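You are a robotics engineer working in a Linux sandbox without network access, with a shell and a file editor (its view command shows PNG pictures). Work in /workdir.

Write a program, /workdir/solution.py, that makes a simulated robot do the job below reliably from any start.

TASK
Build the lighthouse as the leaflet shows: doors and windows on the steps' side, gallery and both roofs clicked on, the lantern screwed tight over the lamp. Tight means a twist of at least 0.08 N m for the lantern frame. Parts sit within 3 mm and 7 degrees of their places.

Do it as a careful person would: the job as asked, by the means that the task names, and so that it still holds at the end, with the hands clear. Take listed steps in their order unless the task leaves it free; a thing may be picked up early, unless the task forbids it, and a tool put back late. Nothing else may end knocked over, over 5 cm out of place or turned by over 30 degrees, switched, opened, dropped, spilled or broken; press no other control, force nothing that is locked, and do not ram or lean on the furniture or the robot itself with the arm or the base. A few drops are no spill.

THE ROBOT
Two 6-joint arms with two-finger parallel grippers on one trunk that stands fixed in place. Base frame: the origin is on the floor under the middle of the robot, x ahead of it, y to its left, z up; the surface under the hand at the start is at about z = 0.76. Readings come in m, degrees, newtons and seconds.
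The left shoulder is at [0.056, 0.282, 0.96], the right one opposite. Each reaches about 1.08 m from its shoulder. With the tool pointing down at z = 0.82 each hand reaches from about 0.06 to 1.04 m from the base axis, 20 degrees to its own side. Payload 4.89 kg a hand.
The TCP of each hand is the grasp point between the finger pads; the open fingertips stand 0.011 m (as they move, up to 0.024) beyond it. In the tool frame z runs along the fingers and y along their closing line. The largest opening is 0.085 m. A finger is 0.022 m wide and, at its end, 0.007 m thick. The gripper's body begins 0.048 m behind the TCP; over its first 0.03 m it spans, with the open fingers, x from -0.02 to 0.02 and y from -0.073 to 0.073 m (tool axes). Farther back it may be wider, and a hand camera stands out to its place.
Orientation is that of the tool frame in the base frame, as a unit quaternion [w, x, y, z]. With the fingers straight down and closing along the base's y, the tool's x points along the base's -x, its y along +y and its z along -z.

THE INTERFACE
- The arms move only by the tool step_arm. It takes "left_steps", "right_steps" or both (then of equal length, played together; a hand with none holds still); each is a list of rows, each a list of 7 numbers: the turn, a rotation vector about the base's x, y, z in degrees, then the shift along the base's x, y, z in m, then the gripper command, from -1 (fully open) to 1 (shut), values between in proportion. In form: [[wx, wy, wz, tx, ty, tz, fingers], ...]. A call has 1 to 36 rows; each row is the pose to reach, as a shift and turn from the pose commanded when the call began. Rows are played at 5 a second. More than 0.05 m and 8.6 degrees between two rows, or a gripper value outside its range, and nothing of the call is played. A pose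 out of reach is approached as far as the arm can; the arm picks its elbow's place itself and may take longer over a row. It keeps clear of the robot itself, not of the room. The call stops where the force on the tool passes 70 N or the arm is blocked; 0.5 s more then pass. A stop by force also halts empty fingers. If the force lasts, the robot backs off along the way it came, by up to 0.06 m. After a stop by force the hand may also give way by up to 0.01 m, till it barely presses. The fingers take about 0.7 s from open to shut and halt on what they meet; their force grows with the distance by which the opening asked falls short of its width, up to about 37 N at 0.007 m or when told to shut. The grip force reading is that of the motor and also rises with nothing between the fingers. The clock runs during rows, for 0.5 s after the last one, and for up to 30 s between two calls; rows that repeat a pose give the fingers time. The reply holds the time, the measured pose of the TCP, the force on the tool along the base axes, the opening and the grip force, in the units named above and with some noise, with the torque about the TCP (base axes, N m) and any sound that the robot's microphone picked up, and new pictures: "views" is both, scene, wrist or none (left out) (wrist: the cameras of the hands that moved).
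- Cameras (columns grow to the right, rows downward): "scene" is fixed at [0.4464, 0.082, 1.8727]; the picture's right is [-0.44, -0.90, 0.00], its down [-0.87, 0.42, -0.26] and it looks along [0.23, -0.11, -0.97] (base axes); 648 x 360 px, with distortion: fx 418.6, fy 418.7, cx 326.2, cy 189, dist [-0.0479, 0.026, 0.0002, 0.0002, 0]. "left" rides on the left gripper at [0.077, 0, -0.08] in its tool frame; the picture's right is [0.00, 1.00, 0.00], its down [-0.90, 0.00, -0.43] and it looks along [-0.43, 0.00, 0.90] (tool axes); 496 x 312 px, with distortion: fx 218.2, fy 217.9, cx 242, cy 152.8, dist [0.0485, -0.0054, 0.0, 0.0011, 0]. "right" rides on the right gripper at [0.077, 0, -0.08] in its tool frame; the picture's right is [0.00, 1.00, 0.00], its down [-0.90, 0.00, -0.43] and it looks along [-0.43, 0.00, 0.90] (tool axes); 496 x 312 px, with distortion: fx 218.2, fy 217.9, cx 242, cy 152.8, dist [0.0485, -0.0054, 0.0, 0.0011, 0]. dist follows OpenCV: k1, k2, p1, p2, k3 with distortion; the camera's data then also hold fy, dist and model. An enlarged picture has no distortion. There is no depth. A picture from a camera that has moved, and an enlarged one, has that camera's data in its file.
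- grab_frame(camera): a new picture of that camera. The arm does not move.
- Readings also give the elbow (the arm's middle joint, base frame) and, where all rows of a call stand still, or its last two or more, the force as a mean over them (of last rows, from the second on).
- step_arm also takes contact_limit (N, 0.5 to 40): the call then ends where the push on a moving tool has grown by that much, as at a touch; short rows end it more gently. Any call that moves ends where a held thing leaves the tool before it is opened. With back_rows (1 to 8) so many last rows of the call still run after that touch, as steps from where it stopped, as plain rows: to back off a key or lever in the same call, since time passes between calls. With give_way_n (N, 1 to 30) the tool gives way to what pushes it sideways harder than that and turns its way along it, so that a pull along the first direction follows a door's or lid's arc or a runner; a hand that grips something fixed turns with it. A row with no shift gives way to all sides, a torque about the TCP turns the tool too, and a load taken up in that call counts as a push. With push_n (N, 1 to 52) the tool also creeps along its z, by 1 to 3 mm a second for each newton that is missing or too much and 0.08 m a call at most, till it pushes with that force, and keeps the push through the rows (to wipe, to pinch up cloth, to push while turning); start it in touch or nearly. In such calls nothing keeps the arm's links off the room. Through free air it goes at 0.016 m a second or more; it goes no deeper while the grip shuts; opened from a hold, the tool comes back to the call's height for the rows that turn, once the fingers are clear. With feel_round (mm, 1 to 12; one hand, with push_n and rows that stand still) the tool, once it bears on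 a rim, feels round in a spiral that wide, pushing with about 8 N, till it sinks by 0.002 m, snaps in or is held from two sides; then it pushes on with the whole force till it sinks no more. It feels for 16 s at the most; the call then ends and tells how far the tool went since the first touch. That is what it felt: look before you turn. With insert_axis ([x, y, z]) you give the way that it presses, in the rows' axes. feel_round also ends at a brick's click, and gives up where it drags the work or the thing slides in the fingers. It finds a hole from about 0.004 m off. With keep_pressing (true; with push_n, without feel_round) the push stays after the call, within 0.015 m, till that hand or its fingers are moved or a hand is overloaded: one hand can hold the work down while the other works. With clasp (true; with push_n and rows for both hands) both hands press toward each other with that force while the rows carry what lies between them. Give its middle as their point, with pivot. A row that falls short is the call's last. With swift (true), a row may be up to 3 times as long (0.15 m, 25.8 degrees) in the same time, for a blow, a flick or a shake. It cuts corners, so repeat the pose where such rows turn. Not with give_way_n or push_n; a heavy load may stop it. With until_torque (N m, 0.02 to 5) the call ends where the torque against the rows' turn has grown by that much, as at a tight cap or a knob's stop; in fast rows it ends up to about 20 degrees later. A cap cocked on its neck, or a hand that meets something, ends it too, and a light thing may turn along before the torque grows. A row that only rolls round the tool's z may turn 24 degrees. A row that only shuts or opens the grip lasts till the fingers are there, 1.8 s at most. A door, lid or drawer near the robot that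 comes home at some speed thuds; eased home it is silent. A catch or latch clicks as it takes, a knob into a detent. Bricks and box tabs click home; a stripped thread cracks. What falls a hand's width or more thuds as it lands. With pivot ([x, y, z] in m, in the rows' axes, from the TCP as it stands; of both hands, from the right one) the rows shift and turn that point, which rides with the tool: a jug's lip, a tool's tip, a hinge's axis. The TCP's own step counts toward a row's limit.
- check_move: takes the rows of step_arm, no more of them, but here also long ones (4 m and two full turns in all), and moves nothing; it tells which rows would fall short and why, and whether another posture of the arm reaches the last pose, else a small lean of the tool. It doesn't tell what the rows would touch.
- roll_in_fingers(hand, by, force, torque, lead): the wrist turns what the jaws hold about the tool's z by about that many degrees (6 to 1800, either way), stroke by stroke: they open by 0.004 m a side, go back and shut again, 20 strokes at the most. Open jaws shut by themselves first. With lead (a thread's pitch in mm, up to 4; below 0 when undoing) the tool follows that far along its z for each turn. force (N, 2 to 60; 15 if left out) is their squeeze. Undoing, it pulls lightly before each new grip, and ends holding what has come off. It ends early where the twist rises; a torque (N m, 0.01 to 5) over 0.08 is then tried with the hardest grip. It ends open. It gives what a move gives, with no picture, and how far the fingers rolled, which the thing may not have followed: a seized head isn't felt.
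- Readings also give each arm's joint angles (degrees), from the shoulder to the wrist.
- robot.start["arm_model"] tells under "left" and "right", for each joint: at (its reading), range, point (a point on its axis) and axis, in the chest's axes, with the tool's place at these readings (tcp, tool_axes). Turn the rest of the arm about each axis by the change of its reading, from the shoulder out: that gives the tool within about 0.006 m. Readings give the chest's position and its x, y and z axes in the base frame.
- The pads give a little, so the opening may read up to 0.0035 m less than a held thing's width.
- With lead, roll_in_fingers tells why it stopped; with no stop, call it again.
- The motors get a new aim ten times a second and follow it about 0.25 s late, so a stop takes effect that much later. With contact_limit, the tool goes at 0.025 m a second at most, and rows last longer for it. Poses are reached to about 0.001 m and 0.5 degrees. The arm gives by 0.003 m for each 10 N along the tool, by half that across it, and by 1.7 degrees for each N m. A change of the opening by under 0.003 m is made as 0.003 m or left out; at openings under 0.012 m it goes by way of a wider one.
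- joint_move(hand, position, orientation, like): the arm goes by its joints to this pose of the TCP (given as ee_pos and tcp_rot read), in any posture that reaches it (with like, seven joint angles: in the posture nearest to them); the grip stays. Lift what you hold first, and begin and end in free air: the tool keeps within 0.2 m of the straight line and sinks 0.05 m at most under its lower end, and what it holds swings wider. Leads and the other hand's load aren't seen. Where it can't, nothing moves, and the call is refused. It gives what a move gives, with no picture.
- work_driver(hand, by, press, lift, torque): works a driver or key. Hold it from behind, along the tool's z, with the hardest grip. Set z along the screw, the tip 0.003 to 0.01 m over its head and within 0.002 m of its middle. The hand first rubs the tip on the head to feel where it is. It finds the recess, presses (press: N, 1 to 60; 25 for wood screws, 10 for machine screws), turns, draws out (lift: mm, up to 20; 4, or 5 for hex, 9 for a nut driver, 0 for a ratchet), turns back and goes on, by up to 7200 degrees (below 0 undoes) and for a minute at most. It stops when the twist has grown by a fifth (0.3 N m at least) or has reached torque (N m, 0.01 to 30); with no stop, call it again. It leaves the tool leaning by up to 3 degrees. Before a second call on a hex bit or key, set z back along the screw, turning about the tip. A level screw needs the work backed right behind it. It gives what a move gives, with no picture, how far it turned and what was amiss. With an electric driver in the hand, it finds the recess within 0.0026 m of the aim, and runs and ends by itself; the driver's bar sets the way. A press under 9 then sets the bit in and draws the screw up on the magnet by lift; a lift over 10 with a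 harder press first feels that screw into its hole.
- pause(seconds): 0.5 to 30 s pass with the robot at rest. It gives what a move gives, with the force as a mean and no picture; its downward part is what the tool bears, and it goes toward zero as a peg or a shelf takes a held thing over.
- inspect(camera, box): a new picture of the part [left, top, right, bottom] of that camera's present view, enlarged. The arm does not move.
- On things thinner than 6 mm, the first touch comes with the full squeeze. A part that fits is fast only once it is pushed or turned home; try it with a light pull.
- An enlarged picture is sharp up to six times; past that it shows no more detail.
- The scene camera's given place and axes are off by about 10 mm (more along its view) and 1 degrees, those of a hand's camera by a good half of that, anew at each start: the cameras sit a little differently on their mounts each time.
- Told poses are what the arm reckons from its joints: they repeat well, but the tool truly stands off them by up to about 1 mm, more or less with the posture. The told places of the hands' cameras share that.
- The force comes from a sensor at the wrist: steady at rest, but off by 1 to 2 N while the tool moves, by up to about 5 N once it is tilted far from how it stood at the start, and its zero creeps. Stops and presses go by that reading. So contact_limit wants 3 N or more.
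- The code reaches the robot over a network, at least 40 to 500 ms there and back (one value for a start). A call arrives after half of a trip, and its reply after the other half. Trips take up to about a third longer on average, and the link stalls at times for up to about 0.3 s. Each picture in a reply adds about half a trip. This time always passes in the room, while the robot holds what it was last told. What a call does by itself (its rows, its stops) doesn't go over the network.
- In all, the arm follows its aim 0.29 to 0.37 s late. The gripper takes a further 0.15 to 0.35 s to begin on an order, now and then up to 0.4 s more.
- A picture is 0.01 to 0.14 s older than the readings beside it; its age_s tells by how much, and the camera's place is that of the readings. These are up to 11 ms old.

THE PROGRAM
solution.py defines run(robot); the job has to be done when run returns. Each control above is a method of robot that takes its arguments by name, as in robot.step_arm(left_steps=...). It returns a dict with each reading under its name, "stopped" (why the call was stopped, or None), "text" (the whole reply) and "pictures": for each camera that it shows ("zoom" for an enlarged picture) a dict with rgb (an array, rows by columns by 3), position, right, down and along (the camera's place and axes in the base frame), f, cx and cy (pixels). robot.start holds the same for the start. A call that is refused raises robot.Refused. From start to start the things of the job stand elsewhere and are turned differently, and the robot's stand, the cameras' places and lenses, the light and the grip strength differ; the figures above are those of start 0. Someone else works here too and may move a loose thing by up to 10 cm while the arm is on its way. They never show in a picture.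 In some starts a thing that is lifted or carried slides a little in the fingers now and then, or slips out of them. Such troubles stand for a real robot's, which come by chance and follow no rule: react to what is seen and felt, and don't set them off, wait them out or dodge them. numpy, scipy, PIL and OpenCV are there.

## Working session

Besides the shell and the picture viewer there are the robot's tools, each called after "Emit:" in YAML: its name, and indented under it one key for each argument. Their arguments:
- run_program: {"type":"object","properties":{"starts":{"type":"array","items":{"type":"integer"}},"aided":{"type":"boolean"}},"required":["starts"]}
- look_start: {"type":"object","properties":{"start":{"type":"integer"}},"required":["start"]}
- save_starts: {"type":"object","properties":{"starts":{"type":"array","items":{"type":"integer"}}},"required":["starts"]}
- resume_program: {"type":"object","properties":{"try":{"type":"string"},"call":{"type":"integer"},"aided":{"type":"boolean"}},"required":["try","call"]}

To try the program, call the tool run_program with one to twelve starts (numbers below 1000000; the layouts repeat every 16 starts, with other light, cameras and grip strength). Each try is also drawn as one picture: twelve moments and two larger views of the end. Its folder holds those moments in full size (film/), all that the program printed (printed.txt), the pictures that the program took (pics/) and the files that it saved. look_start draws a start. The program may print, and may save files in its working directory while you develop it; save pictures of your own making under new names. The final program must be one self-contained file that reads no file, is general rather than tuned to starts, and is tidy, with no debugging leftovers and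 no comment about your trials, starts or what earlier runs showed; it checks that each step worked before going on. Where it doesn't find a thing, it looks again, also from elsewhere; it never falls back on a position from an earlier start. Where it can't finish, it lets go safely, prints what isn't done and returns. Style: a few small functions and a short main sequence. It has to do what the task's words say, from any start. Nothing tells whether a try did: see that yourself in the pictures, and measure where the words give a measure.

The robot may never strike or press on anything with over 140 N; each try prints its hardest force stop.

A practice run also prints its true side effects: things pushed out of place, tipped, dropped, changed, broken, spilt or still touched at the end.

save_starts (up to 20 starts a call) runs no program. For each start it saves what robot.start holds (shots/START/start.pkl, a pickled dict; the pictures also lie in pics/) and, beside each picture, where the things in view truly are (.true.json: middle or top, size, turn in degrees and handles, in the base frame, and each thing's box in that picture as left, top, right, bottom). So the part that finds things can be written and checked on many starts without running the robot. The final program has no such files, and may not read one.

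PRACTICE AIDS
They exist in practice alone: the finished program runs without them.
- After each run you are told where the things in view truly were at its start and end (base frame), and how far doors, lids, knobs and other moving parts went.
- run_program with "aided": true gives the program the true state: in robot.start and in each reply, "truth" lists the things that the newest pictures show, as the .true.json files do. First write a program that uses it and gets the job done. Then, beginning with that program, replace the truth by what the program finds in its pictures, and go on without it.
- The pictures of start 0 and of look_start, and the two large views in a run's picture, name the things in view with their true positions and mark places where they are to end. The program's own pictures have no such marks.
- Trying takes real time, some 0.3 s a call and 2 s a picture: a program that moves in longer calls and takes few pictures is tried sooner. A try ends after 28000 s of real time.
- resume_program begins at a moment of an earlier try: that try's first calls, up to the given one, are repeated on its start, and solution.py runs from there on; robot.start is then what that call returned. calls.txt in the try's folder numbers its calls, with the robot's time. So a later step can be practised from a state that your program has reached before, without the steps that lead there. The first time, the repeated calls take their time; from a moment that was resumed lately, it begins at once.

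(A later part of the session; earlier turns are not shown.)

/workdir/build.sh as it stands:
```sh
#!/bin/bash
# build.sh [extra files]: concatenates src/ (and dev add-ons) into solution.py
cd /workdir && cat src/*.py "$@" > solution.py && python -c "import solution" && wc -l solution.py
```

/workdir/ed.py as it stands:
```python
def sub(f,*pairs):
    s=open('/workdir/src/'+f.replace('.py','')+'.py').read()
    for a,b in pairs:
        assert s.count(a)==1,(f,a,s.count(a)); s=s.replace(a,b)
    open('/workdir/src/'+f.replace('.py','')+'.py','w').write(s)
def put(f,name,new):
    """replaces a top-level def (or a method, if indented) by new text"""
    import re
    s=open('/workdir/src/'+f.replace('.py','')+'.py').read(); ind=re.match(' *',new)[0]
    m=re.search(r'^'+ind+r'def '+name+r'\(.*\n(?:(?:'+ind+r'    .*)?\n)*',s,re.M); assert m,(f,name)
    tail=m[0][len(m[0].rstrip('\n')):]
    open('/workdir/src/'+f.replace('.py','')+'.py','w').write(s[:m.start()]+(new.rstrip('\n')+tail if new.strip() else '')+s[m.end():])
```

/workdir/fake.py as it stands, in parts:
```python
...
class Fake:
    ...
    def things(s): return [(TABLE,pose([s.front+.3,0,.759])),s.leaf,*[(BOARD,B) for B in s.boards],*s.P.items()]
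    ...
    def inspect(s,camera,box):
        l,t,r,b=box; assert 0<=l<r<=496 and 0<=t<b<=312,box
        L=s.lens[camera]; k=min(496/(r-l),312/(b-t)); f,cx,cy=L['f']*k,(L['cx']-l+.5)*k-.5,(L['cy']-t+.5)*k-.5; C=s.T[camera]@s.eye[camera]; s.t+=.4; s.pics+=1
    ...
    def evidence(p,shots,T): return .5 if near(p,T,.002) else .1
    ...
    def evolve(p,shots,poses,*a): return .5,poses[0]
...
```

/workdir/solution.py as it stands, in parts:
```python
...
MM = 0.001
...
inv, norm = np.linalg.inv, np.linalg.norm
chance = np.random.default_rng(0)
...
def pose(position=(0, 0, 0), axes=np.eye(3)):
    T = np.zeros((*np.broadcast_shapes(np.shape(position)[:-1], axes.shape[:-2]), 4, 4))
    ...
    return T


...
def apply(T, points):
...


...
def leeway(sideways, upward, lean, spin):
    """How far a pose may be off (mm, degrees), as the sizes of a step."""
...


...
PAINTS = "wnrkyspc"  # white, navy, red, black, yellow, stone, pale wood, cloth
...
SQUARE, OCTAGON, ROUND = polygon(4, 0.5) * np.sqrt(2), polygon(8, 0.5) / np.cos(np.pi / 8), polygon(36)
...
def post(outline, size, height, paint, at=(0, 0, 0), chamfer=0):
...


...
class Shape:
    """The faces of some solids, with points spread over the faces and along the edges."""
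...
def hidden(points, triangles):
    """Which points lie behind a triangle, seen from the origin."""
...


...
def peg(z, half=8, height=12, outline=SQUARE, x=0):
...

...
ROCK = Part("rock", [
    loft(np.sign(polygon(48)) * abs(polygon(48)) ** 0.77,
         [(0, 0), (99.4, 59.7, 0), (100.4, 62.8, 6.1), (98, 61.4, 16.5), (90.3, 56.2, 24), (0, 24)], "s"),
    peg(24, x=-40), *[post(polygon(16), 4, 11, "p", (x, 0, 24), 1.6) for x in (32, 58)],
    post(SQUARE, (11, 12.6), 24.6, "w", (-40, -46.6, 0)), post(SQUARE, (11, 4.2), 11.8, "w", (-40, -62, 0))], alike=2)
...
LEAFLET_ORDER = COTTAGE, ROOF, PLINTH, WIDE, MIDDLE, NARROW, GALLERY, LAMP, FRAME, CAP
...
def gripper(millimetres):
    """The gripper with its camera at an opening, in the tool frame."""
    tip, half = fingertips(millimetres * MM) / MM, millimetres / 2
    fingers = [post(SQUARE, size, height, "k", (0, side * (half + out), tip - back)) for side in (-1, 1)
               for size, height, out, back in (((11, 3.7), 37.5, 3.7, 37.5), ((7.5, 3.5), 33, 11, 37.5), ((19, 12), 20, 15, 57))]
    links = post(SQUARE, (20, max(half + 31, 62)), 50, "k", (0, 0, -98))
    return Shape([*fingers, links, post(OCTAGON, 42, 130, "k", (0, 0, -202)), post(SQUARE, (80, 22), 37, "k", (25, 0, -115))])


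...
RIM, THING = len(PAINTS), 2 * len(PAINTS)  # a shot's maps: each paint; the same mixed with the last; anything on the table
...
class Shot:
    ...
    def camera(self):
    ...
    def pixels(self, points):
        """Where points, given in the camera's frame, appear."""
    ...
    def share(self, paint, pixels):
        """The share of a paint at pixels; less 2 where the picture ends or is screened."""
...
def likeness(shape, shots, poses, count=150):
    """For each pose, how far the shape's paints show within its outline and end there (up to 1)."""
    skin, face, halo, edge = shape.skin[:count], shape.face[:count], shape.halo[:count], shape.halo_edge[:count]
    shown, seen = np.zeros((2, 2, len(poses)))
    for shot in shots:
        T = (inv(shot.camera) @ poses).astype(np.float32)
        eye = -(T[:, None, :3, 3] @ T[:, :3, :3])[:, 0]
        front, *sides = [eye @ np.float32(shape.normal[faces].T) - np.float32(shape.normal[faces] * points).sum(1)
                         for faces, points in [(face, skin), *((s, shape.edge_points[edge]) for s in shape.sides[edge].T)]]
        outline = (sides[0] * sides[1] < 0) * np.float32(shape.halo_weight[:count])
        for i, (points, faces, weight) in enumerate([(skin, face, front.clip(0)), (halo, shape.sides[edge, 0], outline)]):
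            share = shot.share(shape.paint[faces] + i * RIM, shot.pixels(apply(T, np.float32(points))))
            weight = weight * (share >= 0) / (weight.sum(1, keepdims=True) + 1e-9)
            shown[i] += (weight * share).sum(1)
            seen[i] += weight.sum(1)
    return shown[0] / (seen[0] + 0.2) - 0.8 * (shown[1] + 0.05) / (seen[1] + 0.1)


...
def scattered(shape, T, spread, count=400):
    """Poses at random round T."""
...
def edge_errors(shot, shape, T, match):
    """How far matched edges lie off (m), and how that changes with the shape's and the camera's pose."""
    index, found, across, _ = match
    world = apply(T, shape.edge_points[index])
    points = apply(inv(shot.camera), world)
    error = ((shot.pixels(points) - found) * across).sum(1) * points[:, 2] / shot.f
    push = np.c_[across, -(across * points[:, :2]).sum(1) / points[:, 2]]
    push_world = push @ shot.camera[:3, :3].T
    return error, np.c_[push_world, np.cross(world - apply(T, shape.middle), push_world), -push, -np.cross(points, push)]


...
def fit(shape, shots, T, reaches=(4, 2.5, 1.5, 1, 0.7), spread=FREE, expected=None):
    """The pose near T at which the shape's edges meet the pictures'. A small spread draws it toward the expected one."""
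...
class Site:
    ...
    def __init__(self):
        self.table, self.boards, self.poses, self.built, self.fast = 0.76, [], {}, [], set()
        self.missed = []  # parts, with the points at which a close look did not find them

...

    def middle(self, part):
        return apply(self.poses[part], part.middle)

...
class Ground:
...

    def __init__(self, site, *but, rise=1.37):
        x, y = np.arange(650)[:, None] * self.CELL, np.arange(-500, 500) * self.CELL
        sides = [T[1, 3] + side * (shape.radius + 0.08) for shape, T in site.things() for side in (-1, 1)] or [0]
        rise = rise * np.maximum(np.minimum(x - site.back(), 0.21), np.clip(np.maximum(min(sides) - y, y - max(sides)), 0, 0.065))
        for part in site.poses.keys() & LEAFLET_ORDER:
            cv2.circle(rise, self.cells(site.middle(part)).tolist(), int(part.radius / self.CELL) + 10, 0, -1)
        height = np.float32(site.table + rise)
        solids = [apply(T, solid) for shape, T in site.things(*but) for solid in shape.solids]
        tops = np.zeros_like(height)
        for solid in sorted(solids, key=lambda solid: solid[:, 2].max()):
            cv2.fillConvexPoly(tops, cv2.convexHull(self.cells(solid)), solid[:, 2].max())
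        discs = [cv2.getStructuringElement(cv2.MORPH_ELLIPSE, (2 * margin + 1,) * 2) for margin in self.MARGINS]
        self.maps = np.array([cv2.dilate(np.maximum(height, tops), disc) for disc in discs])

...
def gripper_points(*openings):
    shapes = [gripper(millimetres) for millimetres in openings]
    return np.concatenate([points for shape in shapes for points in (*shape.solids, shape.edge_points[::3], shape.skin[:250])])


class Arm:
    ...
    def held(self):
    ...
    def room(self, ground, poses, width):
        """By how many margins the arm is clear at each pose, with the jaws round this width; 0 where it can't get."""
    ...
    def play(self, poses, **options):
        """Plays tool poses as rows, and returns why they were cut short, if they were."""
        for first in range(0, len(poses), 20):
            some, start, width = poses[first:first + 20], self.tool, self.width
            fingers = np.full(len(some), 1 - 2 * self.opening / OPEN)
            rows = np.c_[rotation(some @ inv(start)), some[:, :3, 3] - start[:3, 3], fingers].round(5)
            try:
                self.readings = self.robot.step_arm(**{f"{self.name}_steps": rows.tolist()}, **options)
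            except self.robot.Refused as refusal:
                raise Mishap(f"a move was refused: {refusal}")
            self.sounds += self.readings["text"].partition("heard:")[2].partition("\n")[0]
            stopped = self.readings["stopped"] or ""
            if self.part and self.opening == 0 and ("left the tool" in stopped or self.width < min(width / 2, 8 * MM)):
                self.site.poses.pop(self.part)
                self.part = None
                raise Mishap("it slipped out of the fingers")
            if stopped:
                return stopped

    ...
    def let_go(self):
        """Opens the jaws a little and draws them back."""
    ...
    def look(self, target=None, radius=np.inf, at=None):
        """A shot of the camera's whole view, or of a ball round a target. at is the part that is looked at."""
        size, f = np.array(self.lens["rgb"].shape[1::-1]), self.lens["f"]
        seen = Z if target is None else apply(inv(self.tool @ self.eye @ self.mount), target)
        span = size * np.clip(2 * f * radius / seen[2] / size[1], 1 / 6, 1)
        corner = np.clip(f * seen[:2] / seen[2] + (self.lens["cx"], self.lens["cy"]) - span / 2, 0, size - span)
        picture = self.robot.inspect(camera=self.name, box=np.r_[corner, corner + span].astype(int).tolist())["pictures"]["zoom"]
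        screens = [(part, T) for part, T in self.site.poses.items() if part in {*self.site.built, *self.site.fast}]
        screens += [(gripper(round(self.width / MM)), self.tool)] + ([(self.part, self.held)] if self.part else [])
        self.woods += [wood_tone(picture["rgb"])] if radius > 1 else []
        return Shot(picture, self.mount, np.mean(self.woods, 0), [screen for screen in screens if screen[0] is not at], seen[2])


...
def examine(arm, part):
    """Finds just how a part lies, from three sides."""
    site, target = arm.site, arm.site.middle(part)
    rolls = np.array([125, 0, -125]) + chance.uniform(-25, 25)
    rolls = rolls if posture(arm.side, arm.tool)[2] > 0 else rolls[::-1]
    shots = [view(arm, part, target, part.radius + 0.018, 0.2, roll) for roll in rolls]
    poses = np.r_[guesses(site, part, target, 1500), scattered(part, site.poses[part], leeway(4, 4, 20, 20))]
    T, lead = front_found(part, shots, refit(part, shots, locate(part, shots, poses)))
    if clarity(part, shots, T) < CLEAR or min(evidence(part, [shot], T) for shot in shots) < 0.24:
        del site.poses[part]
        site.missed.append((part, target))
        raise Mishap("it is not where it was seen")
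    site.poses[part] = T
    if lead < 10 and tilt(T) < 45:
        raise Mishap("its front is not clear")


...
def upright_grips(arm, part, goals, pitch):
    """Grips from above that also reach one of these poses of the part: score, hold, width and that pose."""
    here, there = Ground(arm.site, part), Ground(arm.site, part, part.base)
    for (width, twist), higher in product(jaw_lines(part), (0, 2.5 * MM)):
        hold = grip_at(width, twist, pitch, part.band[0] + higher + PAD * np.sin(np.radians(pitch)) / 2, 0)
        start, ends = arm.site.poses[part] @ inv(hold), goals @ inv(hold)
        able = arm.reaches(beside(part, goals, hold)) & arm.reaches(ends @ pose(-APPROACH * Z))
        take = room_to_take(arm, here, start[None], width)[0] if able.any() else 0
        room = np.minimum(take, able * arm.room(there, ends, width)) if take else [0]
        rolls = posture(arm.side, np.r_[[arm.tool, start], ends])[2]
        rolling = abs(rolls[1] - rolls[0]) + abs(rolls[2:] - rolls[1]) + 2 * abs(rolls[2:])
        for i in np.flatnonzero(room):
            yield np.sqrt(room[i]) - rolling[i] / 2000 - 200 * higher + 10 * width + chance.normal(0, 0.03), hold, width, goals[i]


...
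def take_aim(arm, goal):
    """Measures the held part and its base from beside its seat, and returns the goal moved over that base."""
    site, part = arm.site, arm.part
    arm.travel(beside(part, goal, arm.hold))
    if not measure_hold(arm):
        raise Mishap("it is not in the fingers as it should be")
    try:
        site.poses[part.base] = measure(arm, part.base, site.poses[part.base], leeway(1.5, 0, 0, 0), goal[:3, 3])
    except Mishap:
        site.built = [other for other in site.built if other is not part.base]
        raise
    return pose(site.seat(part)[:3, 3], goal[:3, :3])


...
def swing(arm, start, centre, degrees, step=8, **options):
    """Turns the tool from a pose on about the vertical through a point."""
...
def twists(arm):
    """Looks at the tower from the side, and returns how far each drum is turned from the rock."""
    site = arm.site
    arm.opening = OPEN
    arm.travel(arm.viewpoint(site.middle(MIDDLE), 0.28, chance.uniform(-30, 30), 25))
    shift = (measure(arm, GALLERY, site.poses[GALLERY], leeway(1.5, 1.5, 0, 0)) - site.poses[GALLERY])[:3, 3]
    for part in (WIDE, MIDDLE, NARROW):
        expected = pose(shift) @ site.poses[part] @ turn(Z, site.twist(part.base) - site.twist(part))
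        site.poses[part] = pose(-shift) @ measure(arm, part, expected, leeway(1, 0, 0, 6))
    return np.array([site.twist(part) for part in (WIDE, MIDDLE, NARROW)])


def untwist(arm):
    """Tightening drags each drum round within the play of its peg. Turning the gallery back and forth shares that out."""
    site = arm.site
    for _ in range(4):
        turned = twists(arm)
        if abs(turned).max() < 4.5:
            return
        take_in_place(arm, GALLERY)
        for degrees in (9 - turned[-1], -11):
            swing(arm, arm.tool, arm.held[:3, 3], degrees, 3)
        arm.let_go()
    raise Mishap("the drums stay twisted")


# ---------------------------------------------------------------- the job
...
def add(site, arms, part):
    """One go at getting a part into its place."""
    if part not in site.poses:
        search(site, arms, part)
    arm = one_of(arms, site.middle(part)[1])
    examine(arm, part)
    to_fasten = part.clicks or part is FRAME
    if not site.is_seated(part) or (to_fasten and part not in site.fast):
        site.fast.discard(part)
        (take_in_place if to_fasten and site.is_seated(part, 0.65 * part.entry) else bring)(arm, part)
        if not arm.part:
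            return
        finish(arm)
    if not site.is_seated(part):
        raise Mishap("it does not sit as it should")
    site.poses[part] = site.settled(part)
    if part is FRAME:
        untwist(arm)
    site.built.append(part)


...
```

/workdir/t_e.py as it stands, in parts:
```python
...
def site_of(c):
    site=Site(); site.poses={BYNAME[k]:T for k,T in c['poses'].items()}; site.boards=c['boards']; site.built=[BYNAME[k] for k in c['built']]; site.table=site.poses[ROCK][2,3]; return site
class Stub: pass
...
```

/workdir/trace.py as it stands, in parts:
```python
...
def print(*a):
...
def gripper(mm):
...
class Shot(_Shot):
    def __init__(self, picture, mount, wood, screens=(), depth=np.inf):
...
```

```bash
cd /workdir && export OMP_NUM_THREADS=1 && ls runs | grep -E "^01[57]" | grep -v start59 | split -n r/2 - /tmp/l_; (python t_s.py $(cat /tmp/l_aa) > o1.txt 2>&1 &  python t_s.py $(cat /tmp/l_ab) > o2.txt 2>&1; wait); cat o1.txt o2.txt | sed 's/0\./\./g'
```

```text
Still running in the background as job /tmp/bash_jobs.1000/4294eca2deef (pid 6864).
```

```bash
cat /tmp/bash_jobs.1000/4294eca2deef/stdout
```

```text
33 cot.45/.42 cot.65/.37 pli.43/.27 wid.43/.30 mid.38/.38 nar.40/.26 gal.34/.24 lam.49/.23 lan.51/.29 poi.50/.31 65s
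35 cot.54/.38 cot.69/.35 pli.46/.29 wid.51/.32 mid.44/.29 nar.32/.30 gal.41/.21 lam.43/.15 lan.56/.30 poi.51/.30 72s
38 cot.42/.38 cot.69/.35 pli.46/.25 wid.46/.34 mid.38/.42 nar.47/.34 gal.30/.25 lam.33/.26 lan.44/.24 poi.48/.30 73s
40 cot.56/.32 cot.78/.35 pli.44/.27 wid.43/.29 mid.39/.29 nar.43/.25 gal.38/.20 lam.40/.18 lan.51/.21 poi.50/.31 60s
43 cot.51/.46 cot.71/.34 pli.46/.28 wid.43/.30 mid.41/.31 nar.44/.27 gal.35/.25 lam.41/.23 lan.43/.28 poi.52/.31 72s
45 cot.50/.44 cot.64/.36 pli.43/.26 wid.44/.31 mid.40/.30 nar.41/.25 gal.31/.19 lam.36/.21 lan.44/.27 poi.41/.27 34s
49 cot.42/.38 cot.68/.41 pli.47/.27 wid.45/.31 mid.42/.35 nar.43/.24 gal.34/.22 lam.47/.24 lan.47/.30 poi.51/.36 62s
52 cot.47/.37 cot.70/.32 pli.43/.26 wid.44/.30 mid.40/.34 nar.39/.25 gal.31/.19 lam.45/.18 lan.48/.24 poi.48/.31 56s
55 cot.51/.32 cot.72/.35 pli.44/.27 wid.45/.32 mid.38/.32 nar.41/.27 gal.33/.20 lam.41/.20 lan.39/.21 poi.43/.25 51s
57 cot.46/.37 cot.77/.34 pli.44/.30 wid.42/.35 mid.34/.28 nar.33/.25 gal.37/.22 lam.38/.20 lan.51/.25 poi.38/.28 60s
61 cot.48/.39 cot.68/.36 pli.43/.26 wid.42/.31 mid.39/.27 nar.38/.23 gal.31/.20 lam.44/.16 lan.49/.30 poi.45/.31 35s
63 cot.51/.34 cot.72/.09 pli.43/.30 wid.47/.31 mid.41/.32 nar.43/.24 gal.29/.18 lam.45/.16 lan.50/.29 poi.42/.30 49s
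34 cot.55/.35 cot.75/.33 pli.37/.28 wid.38/.29 mid.36/.29 nar.38/.25 gal.36/.20 lam.42/.17 lan.56/.31 poi.54/.34 69s
37 cot.49/.29 cot.77/.31 pli.42/.27 wid.47/.30 mid.38/.32 nar.41/.24 gal.34/.20 lam.45/.00 lan.48/.32 poi.54/.29 40s
39 cot.48/.29 cot.70/.37 pli.44/.27 wid.48/.30 mid.39/.31 nar.42/.27 gal.31/.18 lam.40/.24 lan.35/.27 poi.40/.24 47s
42 cot.51/.30 cot.74/.38 pli.38/.28 wid.43/.29 mid.37/.27 nar.38/.24 gal.33/.21 lam.39/.24 lan.46/.27 poi.37/.26 57s
44 cot.50/.30 cot.64/.37 pli.45/.27 wid.47/.34 mid.40/.30 nar.40/.30 gal.29/.23 lam.42/.14 lan.51/.27 poi.53/.20 51s
46 cot.51/.32 cot.73/.36 pli.36/.29 wid.41/.28 mid.33/.29 nar.38/.24 gal.37/.22 lam.56/.20 lan.57/.28 poi.54/.32 60s
51 cot.51/.35 cot.68/.35 pli.43/.26 wid.43/.30 mid.41/.28 nar.29/.28 gal.34/.21 lam.35/.18 lan.51/.29 poi.46/.30 61s
54 cot.49/.46 cot.71/.41 pli.45/.25 wid.46/.34 mid.36/.44 nar.46/.26 gal.32/.19 lam.44/.20 lan.49/.27 poi.50/.30 64s
56 cot.55/.36 cot.77/.34 pli.43/.27 wid.42/.29 mid.37/.28 nar.43/.24 gal.38/.20 lam.39/.19 lan.54/.21 poi.37/.33 50s
60 cot.53/.33 cot.66/.34 pli.45/.29 wid.46/.36 mid.41/.30 nar.39/.27 gal.28/.21 lam.44/.20 lan.52/.27 poi.51/.28 58s
62 cot.49/.36 cot.72/.32 pli.42/.28 wid.46/.33 mid.40/.29 nar.43/.24 gal.32/.20 lam.52/.21 lan.52/.28 poi.47/.30 71s
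```

```bash
cd /workdir && export OMP_NUM_THREADS=1 && ls runs | grep -E "^017" | grep -v start59 | split -n r/2 - /tmp/l_; (python t_e.py a,e,i,o $(cat /tmp/l_aa) > o1.txt 2>&1 &  python t_e.py a,e,i,o $(cat /tmp/l_ab) > o2.txt 2>&1; wait); cat o1.txt o2.txt | grep -c "^GOOD ok"; cat o1.txt o2.txt | grep -v "^GOOD ok"; cat o1.txt o2.txt | grep "^GOOD ok" | awk '{for(i=1;i<=NF;i++) if($i=="cl") print $(i+1),$6}' | sort -n | head -5
```

```text
131
absent it is not 7 52 264 gallery [-113.8 -205.1    9. ] 156 0 [0.13 0.16 0.18] cl 0.11 lead inf 12s
absent it is not 7 52 284 gallery [ 110.1 -234.4 -174.2] 112 0 [0.02 0.02 0.05] cl 0.06 lead inf 22s
absent it is not 7 52 364 gallery [  28.6  -65.9 -222.6] 101 2 [0.03 0.07 0.02] cl 0.08 lead inf 22s
absent it is not 7 52 385 gallery [  52.3  -79.4 -242.8] 136 2 [0.02 0.12 0.01] cl 0.07 lead inf 21s
absent it is not 7 52 405 gallery [-152.2  396.3    3.4] 155 2 [0.23 0.2  0.13] cl 0.18 lead inf 8s
absent it is not 7 52 424 gallery [-146.6 -703.8  -16.2] 122 2 [0.14 0.12 0.13] cl 0.19 lead inf 10s
absent it is not 7 55 381 lantern_f [ -4.2 -14.  226.5] 12 0 [-0.2   0.27  0.06] cl 0.48 lead inf 8s
absent it is not 7 54 147 middle_dr [131.3 339.5  26.9] 92 0 [0.32 0.3  0.38] cl 0.28 lead 92 5s
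0.41 gallery
0.48 wide_drum
0.49 lamp
0.51 narrow_dr
0.51 narrow_dr
```

```bash
cd /workdir && export OMP_NUM_THREADS=1 && cat > e.py <<'E'
from ed import *
sub('e_site',('''    def middle(self, part):''','''    def lose(self, part):
        """Forgets where a part is."""
        del self.poses[part]
        self.built.discard(part)

    def middle(self, part):'''),('0.76, [], {}, [], set()','0.76, [], {}, set(), set()'))
sub('f_arm',('self.site.poses.pop(self.part)','self.site.lose(self.part)'),('if part in {*self.site.built, *self.site.fast}]','if part in self.site.built | self.site.fast]'))
sub('g_find',('        del site.poses[part]\n','        site.lose(part)\n'))
sub('h_job',('        del site.poses[part]\n','        site.lose(part)\n'),
('site.built = [other for other in site.built if other is not part.base]','site.built.discard(part.base)'),
('site.built.append(part)','site.built.add(part)'),
('''    site = arm.site
    for _ in range(4):
''','''    for _ in range(4):
'''),
('''        for degrees in (9 - turned[-1], -11):
            swing(arm, arm.tool, arm.held[:3, 3], degrees, 3)
        arm.let_go()
''','''        try:
            for degrees in (9 - turned[-1], -11):
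                swing(arm, arm.tool, arm.held[:3, 3], degrees, 3)
        finally:
            arm.let_go()
'''))
E
python e.py && sed -i "s/site.built=\[BYNAME\[k\] for k in c\['built'\]\]/site.built={BYNAME[k] for k in c['built']}/" t_e.py && grep -n "built" fake.py t_*.py | cut -c1-140; ./build.sh && awk 'length>120 {print FILENAME":"FNR": "length}' src/*.py | wc -l;  awk 'length>120 {print FILENAME":"FNR":"$0}' src/*.py | sed 's/^src\///'; python -m pyflakes solution.py 2>&1 | head
```

```text
t_e.py:3:    site=Site(); site.poses={BYNAME[k]:T for k,T in c['poses'].items()}; site.boards=c['boards']; site.built={BYNAME[k] for k in c[
1347 solution.py
29
c_parts.py:13:    def __init__(self, name, solids, base=None, seat=(0, 0), entry=0, widths=(), band=(0, 0), alike=1, ways=1, clicks=False):
c_parts.py:61:    loft(ROUND, [(0, 10), (7.3, 10), (7.3, 0), (17, 0), (27.5, 11), (27.5, 20), (8.6, 20), (8.6, 13), (0, 13)], "wwwwkkkk"),
c_parts.py:87:               for size, height, out, back in (((11, 3.7), 37.5, 3.7, 37.5), ((7.5, 3.5), 33, 11, 37.5), ((19, 12), 20, 15, 57))]
c_parts.py:89:    return Shape([*fingers, links, post(OCTAGON, 42, 130, "k", (0, 0, -202)), post(SQUARE, (80, 22), 37, "k", (25, 0, -115))])
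d_see.py:10:RIM, THING = len(PAINTS), 2 * len(PAINTS)  # a shot's maps: each paint; the same mixed with the last; anything on the table
d_see.py:55:            matter = (outlines.max(1) > 0).all(1) & (outlines.min(1) < self.size).all(1) & (np.linalg.det(triangles) < 0)
d_see.py:75:        return inside & ~hidden(points, np.concatenate([apply(T, shape.triangles), apply(inv(self.camera), self.screens)]))
d_see.py:93:                         for faces, points in [(face, skin), *((s, shape.edge_points[edge]) for s in shape.sides[edge].T)]]
d_see.py:95:        for i, (points, faces, weight) in enumerate([(skin, face, front.clip(0)), (halo, shape.sides[edge, 0], outline)]):
d_see.py:157:    colour = np.sqrt(np.mean([cv2.remap(shot.rgb, at, None, cv2.INTER_LINEAR, None, cv2.BORDER_REPLICATE) for at in lines], 0) + 10)
d_see.py:178:    return error, np.c_[push_world, np.cross(world - apply(T, shape.middle), push_world), -push, -np.cross(points, push)]
d_see.py:188:    """The pose near T at which the shape's edges meet the pictures'. A small spread draws it toward the expected one."""
d_see.py:241:        return max((fit(part, shots, T, (6, 4, 2.5, 1.5, 1, 0.7)) for T in starts), key=lambda T: evidence(part, shots, T))
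e_site.py:28:        return sum(np.sign(0.025 - norm(apply(T, part.middle) - point)) for other, point in self.missed if other is part)
e_site.py:32:        return 15 * MM + max((apply(T, shape.corners)[:, 0].max() for shape, T in self.things(*LEAFLET_ORDER)), default=0.7)
e_site.py:63:        rise = rise * np.maximum(np.minimum(x - site.back(), 0.21), np.clip(np.maximum(min(sides) - y, y - max(sides)), 0, 0.065))
f_arm.py:27:    return np.concatenate([points for shape in shapes for points in (*shape.solids, shape.edge_points[::3], shape.skin[:250])])
f_arm.py:149:        changes = np.array(sorted(product(range(-30, 31, 10), range(-32, 33, 4)), key=lambda c: abs(c[0]) + 2 * abs(c[1])))
f_arm.py:161:        picture = self.robot.inspect(camera=self.name, box=np.r_[corner, corner + span].astype(int).tolist())["pictures"]["zoom"]
f_arm.py:165:        return Shot(picture, self.mount, np.mean(self.woods, 0), [screen for screen in screens if screen[0] is not at], seen[2])
g_find.py:38:        rough = [evolve(ROCK, [shot], scattered(ROCK, guess, leeway(12, 12, 0, 6)), leeway(8, 8, 0, 5))[1] for shot in shots]
g_find.py:70:    shares = np.array([shot.share(np.r_[THING, paints][:, None, None], shot.pixels(apply(inv(shot.camera), grid))) for shot in shots])
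h_job.py:37:            yield np.sqrt(room[i]) - rolling[i] / 2000 - 200 * higher + 10 * width + chance.normal(0, 0.03), hold, width, goals[i]
h_job.py:41:    """The best grip from above, at the first of these pitches of the hand that has one: hold, width and goal, or None."""
h_job.py:69:            options += [(np.sqrt(room) + 40 * bites[i] - 3 * slant, holds[i], width) for i, room in zip(some, rooms) if room]
h_job.py:75:    spots = np.concatenate([apply(T, chance.uniform((-0.08, -0.11, 0.009), (0.08, 0.11, 0.009), (200, 3))) for T in site.boards])
h_job.py:76:    gaps = np.min([norm((spots - site.middle(other))[:, :2], axis=1) - other.radius for other in site.poses if other is not part], 0)
h_job.py:148:    """Lowers the held part slowly until it bears, at most to a little below a pose. Returns how far above that it is."""
h_job.py:264:    """Tightening drags each drum round within the play of its peg. Turning the gallery back and forth shares that out."""
python3.13: No module named pyflakes
```

```bash
cd /workdir && export OMP_NUM_THREADS=1 && cat > e.py <<'E'
from ed import *
sub('c_parts',
('''    def __init__(self, name, solids, base=None, seat=(0, 0), entry=0, widths=(), band=(0, 0), alike=1, ways=1, clicks=False):''',
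'''    def __init__(self, name, solids, base=None, seat=(0, 0), entry=0, widths=(), band=(0, 0),
                 alike=1, ways=1, clicks=False):'''),
('''(8.6, 13), (0, 13)], "wwwwkkkk"),''','''(8.6, 13), (0, 13)],
         "wwwwkkkk"),'''),
('''    fingers = [post(SQUARE, size, height, "k", (0, side * (half + out), tip - back)) for side in (-1, 1)
               for size, height, out, back in (((11, 3.7), 37.5, 3.7, 37.5), ((7.5, 3.5), 33, 11, 37.5), ((19, 12), 20, 15, 57))]
''','''    blocks = ((11, 3.7), 37.5, 3.7, 37.5), ((7.5, 3.5), 33, 11, 37.5), ((19, 12), 20, 15, 57)
    fingers = [post(SQUARE, size, height, "k", (0, side * (half + out), tip - back))
               for side in (-1, 1) for size, height, out, back in blocks]
'''),
('''    return Shape([*fingers, links, post(OCTAGON, 42, 130, "k", (0, 0, -202)), post(SQUARE, (80, 22), 37, "k", (25, 0, -115))])''',
'''    body, camera = post(OCTAGON, 42, 130, "k", (0, 0, -202)), post(SQUARE, (80, 22), 37, "k", (25, 0, -115))
    return Shape([*fingers, links, body, camera])'''))
sub('d_see',
('''RIM, THING = len(PAINTS), 2 * len(PAINTS)  # a shot's maps: each paint; the same mixed with the last; anything on the table''',
'''RIM, THING = len(PAINTS), 2 * len(PAINTS)  # a shot's maps: of each paint, of each mixed with THING, of any loose thing'''),
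('''            matter = (outlines.max(1) > 0).all(1) & (outlines.min(1) < self.size).all(1) & (np.linalg.det(triangles) < 0)
''','''            in_view = (outlines.max(1) > 0).all(1) & (outlines.min(1) < self.size).all(1)
            matter = in_view & (np.linalg.det(triangles) < 0)
'''),
('''        return inside & ~hidden(points, np.concatenate([apply(T, shape.triangles), apply(inv(self.camera), self.screens)]))''',
'''        return inside & ~hidden(points, np.r_[apply(T, shape.triangles), apply(inv(self.camera), self.screens)])'''),
('''    shown, seen = np.zeros((2, 2, len(poses)))
''','''    facets = [(face, skin), *((side, shape.edge_points[edge]) for side in shape.sides[edge].T)]
    shown, seen = np.zeros((2, 2, len(poses)))
'''),
('''                         for faces, points in [(face, skin), *((s, shape.edge_points[edge]) for s in shape.sides[edge].T)]]''',
'''                         for faces, points in facets]'''),
('''        for i, (points, faces, weight) in enumerate([(skin, face, front.clip(0)), (halo, shape.sides[edge, 0], outline)]):''',
'''        for i, points, faces, weight in (0, skin, face, front.clip(0)), (1, halo, shape.sides[edge, 0], outline):'''),
('''    colour = np.sqrt(np.mean([cv2.remap(shot.rgb, at, None, cv2.INTER_LINEAR, None, cv2.BORDER_REPLICATE) for at in lines], 0) + 10)
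''','''    samples = [cv2.remap(shot.rgb, at, None, cv2.INTER_LINEAR, borderMode=cv2.BORDER_REPLICATE) for at in lines]
    colour = np.sqrt(np.mean(samples, 0) + 10)
'''),
('''    push_world = push @ shot.camera[:3, :3].T
    return error, np.c_[push_world, np.cross(world - apply(T, shape.middle), push_world), -push, -np.cross(points, push)]''',
'''    push_world, lever = push @ shot.camera[:3, :3].T, world - apply(T, shape.middle)
    return error, np.c_[push_world, np.cross(lever, push_world), -push, -np.cross(points, push)]'''),
('''"""The pose near T at which the shape's edges meet the pictures'. A small spread draws it toward the expected one."""''',
'''"""The pose near T at which the shape's edges meet the pictures'. A small spread draws it to the expected one."""'''),
('''        return max((fit(part, shots, T, (6, 4, 2.5, 1.5, 1, 0.7)) for T in starts), key=lambda T: evidence(part, shots, T))
''','''        fits = [fit(part, shots, T, (6, 4, 2.5, 1.5, 1, 0.7)) for T in starts]
        return max(fits, key=lambda T: evidence(part, shots, T))
'''))
sub('e_site',
('''        return sum(np.sign(0.025 - norm(apply(T, part.middle) - point)) for other, point in self.missed if other is part)
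''','''        distances = [norm(apply(T, part.middle) - point) for other, point in self.missed if other is part]
        return sum(1 if distance < 0.025 else -1 for distance in distances)
'''),
('''        return 15 * MM + max((apply(T, shape.corners)[:, 0].max() for shape, T in self.things(*LEAFLET_ORDER)), default=0.7)
''','''        ends = [apply(T, shape.corners)[:, 0].max() for shape, T in self.things(*LEAFLET_ORDER)]
        return max(ends, default=0.7) + 15 * MM
'''),
('''        rise = rise * np.maximum(np.minimum(x - site.back(), 0.21), np.clip(np.maximum(min(sides) - y, y - max(sides)), 0, 0.065))
''','''        behind, beyond = x - site.back(), np.maximum(min(sides) - y, y - max(sides))
        rise = slope * np.maximum(behind.clip(0, 0.21), beyond.clip(0, 0.065))
'''),('*but, rise=1.37','*but, slope=1.37'))
sub('f_arm',
('''    shapes = [gripper(millimetres) for millimetres in openings]
    return np.concatenate([points for shape in shapes for points in (*shape.solids, shape.edge_points[::3], shape.skin[:250])])''',
'''    shapes = map(gripper, openings)
    return np.vstack([np.vstack([*shape.solids, shape.edge_points[::3], shape.skin[:250]]) for shape in shapes])'''),
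('''        changes = np.array(sorted(product(range(-30, 31, 10), range(-32, 33, 4)), key=lambda c: abs(c[0]) + 2 * abs(c[1])))
''','''        changes = np.array(sorted(product(range(-30, 31, 10), range(-32, 33, 4)), key=lambda c: np.abs(c) @ (1, 2)))
'''),
('''        picture = self.robot.inspect(camera=self.name, box=np.r_[corner, corner + span].astype(int).tolist())["pictures"]["zoom"]
''','''        box = np.r_[corner, corner + span].astype(int).tolist()
        picture = self.robot.inspect(camera=self.name, box=box)["pictures"]["zoom"]
'''),
('''        return Shot(picture, self.mount, np.mean(self.woods, 0), [screen for screen in screens if screen[0] is not at], seen[2])''',
'''        screens = [(shape, T) for shape, T in screens if shape is not at]
        return Shot(picture, self.mount, np.mean(self.woods, 0), screens, seen[2])'''))
sub('g_find',
('''        rough = [evolve(ROCK, [shot], scattered(ROCK, guess, leeway(12, 12, 0, 6)), leeway(8, 8, 0, 5))[1] for shot in shots]
''','''        near = scattered(ROCK, guess, leeway(12, 12, 0, 6))
        rough = [evolve(ROCK, [shot], near, leeway(8, 8, 0, 5))[1] for shot in shots]
'''),
('''    shares = np.array([shot.share(np.r_[THING, paints][:, None, None], shot.pixels(apply(inv(shot.camera), grid))) for shot in shots])
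''','''    maps = np.r_[THING, paints][:, None, None]
    shares = np.array([shot.share(maps, shot.pixels(apply(inv(shot.camera), grid))) for shot in shots])
'''),('rise=0','slope=0'))
sub('h_job',
('''        for i in np.flatnonzero(room):
            yield np.sqrt(room[i]) - rolling[i] / 2000 - 200 * higher + 10 * width + chance.normal(0, 0.03), hold, width, goals[i]
''','''        scores = np.sqrt(room) - rolling / 2000 - 200 * higher + 10 * width
        for i in np.flatnonzero(room):
            yield scores[i] + chance.normal(0, 0.03), hold, width, goals[i]
'''),
('''"""The best grip from above, at the first of these pitches of the hand that has one: hold, width and goal, or None."""''',
'''"""The best grip from above, at the first of these pitches of the hand that has one: hold, width and goal."""'''),
('''            options += [(np.sqrt(room) + 40 * bites[i] - 3 * slant, holds[i], width) for i, room in zip(some, rooms) if room]
''','''            scores = np.sqrt(rooms) + 40 * bites[some] - 3 * slant
            options += [(scores[i], holds[some[i]], width) for i in np.flatnonzero(rooms)]
'''),
('''    spots = np.concatenate([apply(T, chance.uniform((-0.08, -0.11, 0.009), (0.08, 0.11, 0.009), (200, 3))) for T in site.boards])
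    gaps = np.min([norm((spots - site.middle(other))[:, :2], axis=1) - other.radius for other in site.poses if other is not part], 0)
''','''    on_board = chance.uniform((-0.08, -0.11, 0.009), (0.08, 0.11, 0.009), (200, 3))
    spots, others = np.vstack([apply(T, on_board) for T in site.boards]), site.poses.keys() - {part}
    gaps = np.min([norm((spots - site.middle(other))[:, :2], axis=1) - other.radius for other in others], 0)
'''),
('''"""Lowers the held part slowly until it bears, at most to a little below a pose. Returns how far above that it is."""''',
'''"""Lowers the held part until it bears, at most to a little below a pose. Returns how far above that it is."""'''),
('''"""Tightening drags each drum round within the play of its peg. Turning the gallery back and forth shares that out."""''',
'''"""Tightening drags each drum round within its peg's play. Turning the gallery to and fro shares that out."""'''))
E
python e.py && ./build.sh && awk 'length>120' solution.py; python - <<'E'
import ast,re,collections
s=open('/workdir/solution.py').read(); t=ast.parse(s)
names=collections.Counter(re.findall(r'[A-Za-z_]\w*',s))
for n in ast.walk(t):
    if isinstance(n,(ast.FunctionDef,ast.ClassDef)) and names[n.name]<2: print('unused def',n.name)
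    if isinstance(n,ast.alias) and names[(n.asname or n.name)]<2: print('unused import',n.name)
    if isinstance(n,ast.FunctionDef):
        st={x.id for x in ast.walk(n) if isinstance(x,ast.Name) and isinstance(x.ctx,ast.Store)}|{a.arg for a in n.args.args}; ld={x.id for x in ast.walk(n) if isinstance(x,ast.Name) and isinstance(x.ctx,ast.Load)}
        if st-ld-{'_'}: print(n.name,st-ld-{'_'})
        if n.end_lineno-n.lineno>21: print('long',n.name,n.end_lineno-n.lineno)
print([k for k,v in names.items() if v==1 and k.isupper()])
E
./build.sh trace.py; python t_52.py | cut -c1-150;  (FAST=1 timeout 400 python fake.py 1,6,7 0.1 0.15 0.2 2>&1 | grep -v "^  #" | tail -30)
```

```text
1365 solution.py
unused def run
['TCP', 'INTER_LINEAR', 'BORDER_REPLICATE', 'MORPH_ELLIPSE', 'N']
1445 solution.py
[]
 true gal 0.29 0.18 cap 0.48 0.34 poi0.44[ 55 -19]/3 poi0.30[70 -8]/98 poi0.27[ 68 -10]/96 gal0.25[ 69 -10]/36 gal0.23[ 83 -50]/130 gal0.19[ 86 -45]/1
 true gal 0.28 0.21 cap 0.51 0.39 poi0.47[ 55 -19]/4 gal0.26[ 69 -10]/3 poi0.25[68 -4]/89 poi0.25[ 68 -10]/65 gal0.22[ 83 -50]/134 gal0.19[ 55 -20]/7
 true gal 0.29 0.21 cap 0.51 0.41 poi0.47[ 55 -19]/3 gal0.26[ 69 -10]/19 poi0.24[ 68 -10]/63 gal0.22[ 83 -50]/133 gal0.19[ 55 -20]/8 gal0.17[85 -3]/14
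   [world 271s] moved cottage
   [world 275s] moved cottage
The cottage: it is not where it was seen.
   [world 309s] moved cottage
   [world 310s] moved cottage
The cottage: it is not where it was seen.
   [world 351s] moved cottage
   [world 356s] moved cottage
The cottage: it is not where it was seen.
   [world 394s] moved cottage
   [world 395s] moved cottage
The cottage: it is not where it was seen.
   [world 430s] moved cottage
The cottage: it is not where it was seen.
   [world 468s] moved cottage
The cottage: it is not where it was seen.
   [world 507s] moved cottage
   [world 509s] moved cottage
The cottage: it is not where it was seen.
   [world 549s] moved cottage
The cottage: it is not where it was seen.
   [world 595s] moved cottage
The cottage: it is not where it was seen.
   [world 631s] moved cottage
   [world 633s] moved cottage
The cottage: it is not where it was seen.
   [world 666s] moved cottage
The cottage: it is not where it was seen.
Not done: cottage, cottage roof, plinth, wide drum, middle drum, narrow drum, gallery, lamp, lantern frame, pointed roof.
== 7 BAD ['cottage', 'cottage roof', 'plinth', 'wide drum', 'middle drum', 'narrow drum', 'gallery', 'lamp', 'lantern frame', 'pointed roof'] t=682 calls=204 pics=156 {'moved': 29} 30s
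```

```bash
cd /workdir && export OMP_NUM_THREADS=1 && grep -n "argv" fake.py | cut -c1-200; (FAST=1 timeout 550 python fake.py 1,6,7,13,20 1 3 3 2>&1 | grep "^==\|Error\|File" > o1.txt &  FAST=1 timeout 550 python fake.py 3,8,12,15,24 1 3 3 2>&1 | grep "^==\|Error\|File" > o2.txt; wait); cat o1.txt o2.txt
```

```text
185:    for seed in sys.argv[1].split(','):
186:        t0=time.time(); robot=Fake(int(seed),*map(float,sys.argv[2:])); chance=np.random.default_rng(0)
== 1 BAD ['cottage', 'cottage roof', 'plinth', 'wide drum', 'middle drum', 'narrow drum', 'gallery', 'lamp', 'lantern frame', 'pointed roof'] t=639 calls=191 pics=156 {'moved': 81} 29s
== 6 BAD ['cottage', 'cottage roof', 'plinth', 'wide drum', 'middle drum', 'narrow drum', 'gallery', 'lamp', 'lantern frame', 'pointed roof'] t=661 calls=194 pics=156 {'moved': 42} 27s
== 7 BAD ['cottage', 'cottage roof', 'plinth', 'wide drum', 'middle drum', 'narrow drum', 'gallery', 'lamp', 'lantern frame', 'pointed roof'] t=699 calls=204 pics=156 {'moved': 55} 29s
== 13 BAD ['cottage', 'cottage roof', 'plinth', 'wide drum', 'middle drum', 'narrow drum', 'gallery', 'lamp', 'lantern frame', 'pointed roof'] t=665 calls=201 pics=156 {'moved': 54} 27s
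== 20 BAD ['cottage', 'cottage roof', 'plinth', 'wide drum', 'middle drum', 'narrow drum', 'gallery', 'lamp', 'lantern frame', 'pointed roof'] t=727 calls=223 pics=156 {'moved': 46} 33s
== 3 BAD ['cottage', 'cottage roof', 'plinth', 'wide drum', 'middle drum', 'narrow drum', 'gallery', 'lamp', 'lantern frame', 'pointed roof'] t=665 calls=199 pics=156 {'moved': 69} 32s
== 8 BAD ['cottage', 'cottage roof', 'plinth', 'wide drum', 'middle drum', 'narrow drum', 'gallery', 'lamp', 'lantern frame', 'pointed roof'] t=683 calls=204 pics=156 {'moved': 48} 23s
== 12 BAD ['cottage', 'cottage roof', 'plinth', 'wide drum', 'middle drum', 'narrow drum', 'gallery', 'lamp', 'lantern frame', 'pointed roof'] t=660 calls=198 pics=156 {'moved': 55} 24s
== 15 BAD ['cottage', 'cottage roof', 'plinth', 'wide drum', 'middle drum', 'narrow drum', 'gallery', 'lamp', 'lantern frame', 'pointed roof'] t=648 calls=192 pics=156 {'moved': 54} 26s
== 24 BAD ['cottage', 'cottage roof', 'plinth', 'wide drum', 'middle drum', 'narrow drum', 'gallery', 'lamp', 'lantern frame', 'pointed roof'] t=658 calls=195 pics=156 {'moved': 68} 25s
```

```bash
cd /workdir && export OMP_NUM_THREADS=1 && grep -n "moves\|slips\|slides\|rates" fake.py | cut -c1-220
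```

```text
45:    def __init__(s,seed,moves=0,slips=0,slides=0):
46:        s.rng=np.random.default_rng(seed); s.boards,s.P=layout(seed); s.t=0; s.moves,s.slips,s.slides=moves,slips,slides; s.n=0; s.pics=0
139:                if s.rng.random()<s.slips:
142:                elif s.rng.random()<s.slides:
144:            if not s.held[h] and s.moves:
146:                    if norm(apply(s.P[p],p.middle)-s.T[h][:3,3])<.11 and not s.onseat(p) and s.rng.random()<s.moves:
```

```bash
cd /workdir && export OMP_NUM_THREADS=1; (FAST=1 timeout 550 python fake.py 1,6,7,13,20 .002 .005 .005 2>&1 | grep "^==\|Error\|File" > o1.txt &  FAST=1 timeout 550 python fake.py 3,8,12,15,24 .002 .005 .005 2>&1 | grep "^==\|Error\|File" > o2.txt; wait); cat o1.txt o2.txt
```

```text
== 1 OK t=819 calls=312 pics=137 {'slide': 3, 'released tilted': 4} 38s
== 6 OK t=874 calls=325 pics=157 {'moved': 3, 'slip': 1} 34s
== 7 OK t=913 calls=398 pics=143 {'slide': 1, 'slip': 1, 'moved': 1} 30s
== 13 OK t=1000 calls=376 pics=167 {'moved': 5, 'released tilted': 1, 'slide': 2} 35s
== 20 OK t=614 calls=237 pics=107 {} 20s
== 3 OK t=860 calls=321 pics=158 {'slip': 3, 'moved': 1} 37s
== 8 OK t=808 calls=302 pics=144 {'slip': 2, 'moved': 1} 23s
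== 12 OK t=704 calls=264 pics=120 {'moved': 1} 28s
== 15 OK t=872 calls=337 pics=148 {'moved': 2, 'released tilted': 2, 'slip': 1, 'touch': 1} 36s
== 24 OK t=901 calls=331 pics=161 {'moved': 3, 'slip': 3, 'slide': 2} 33s
```

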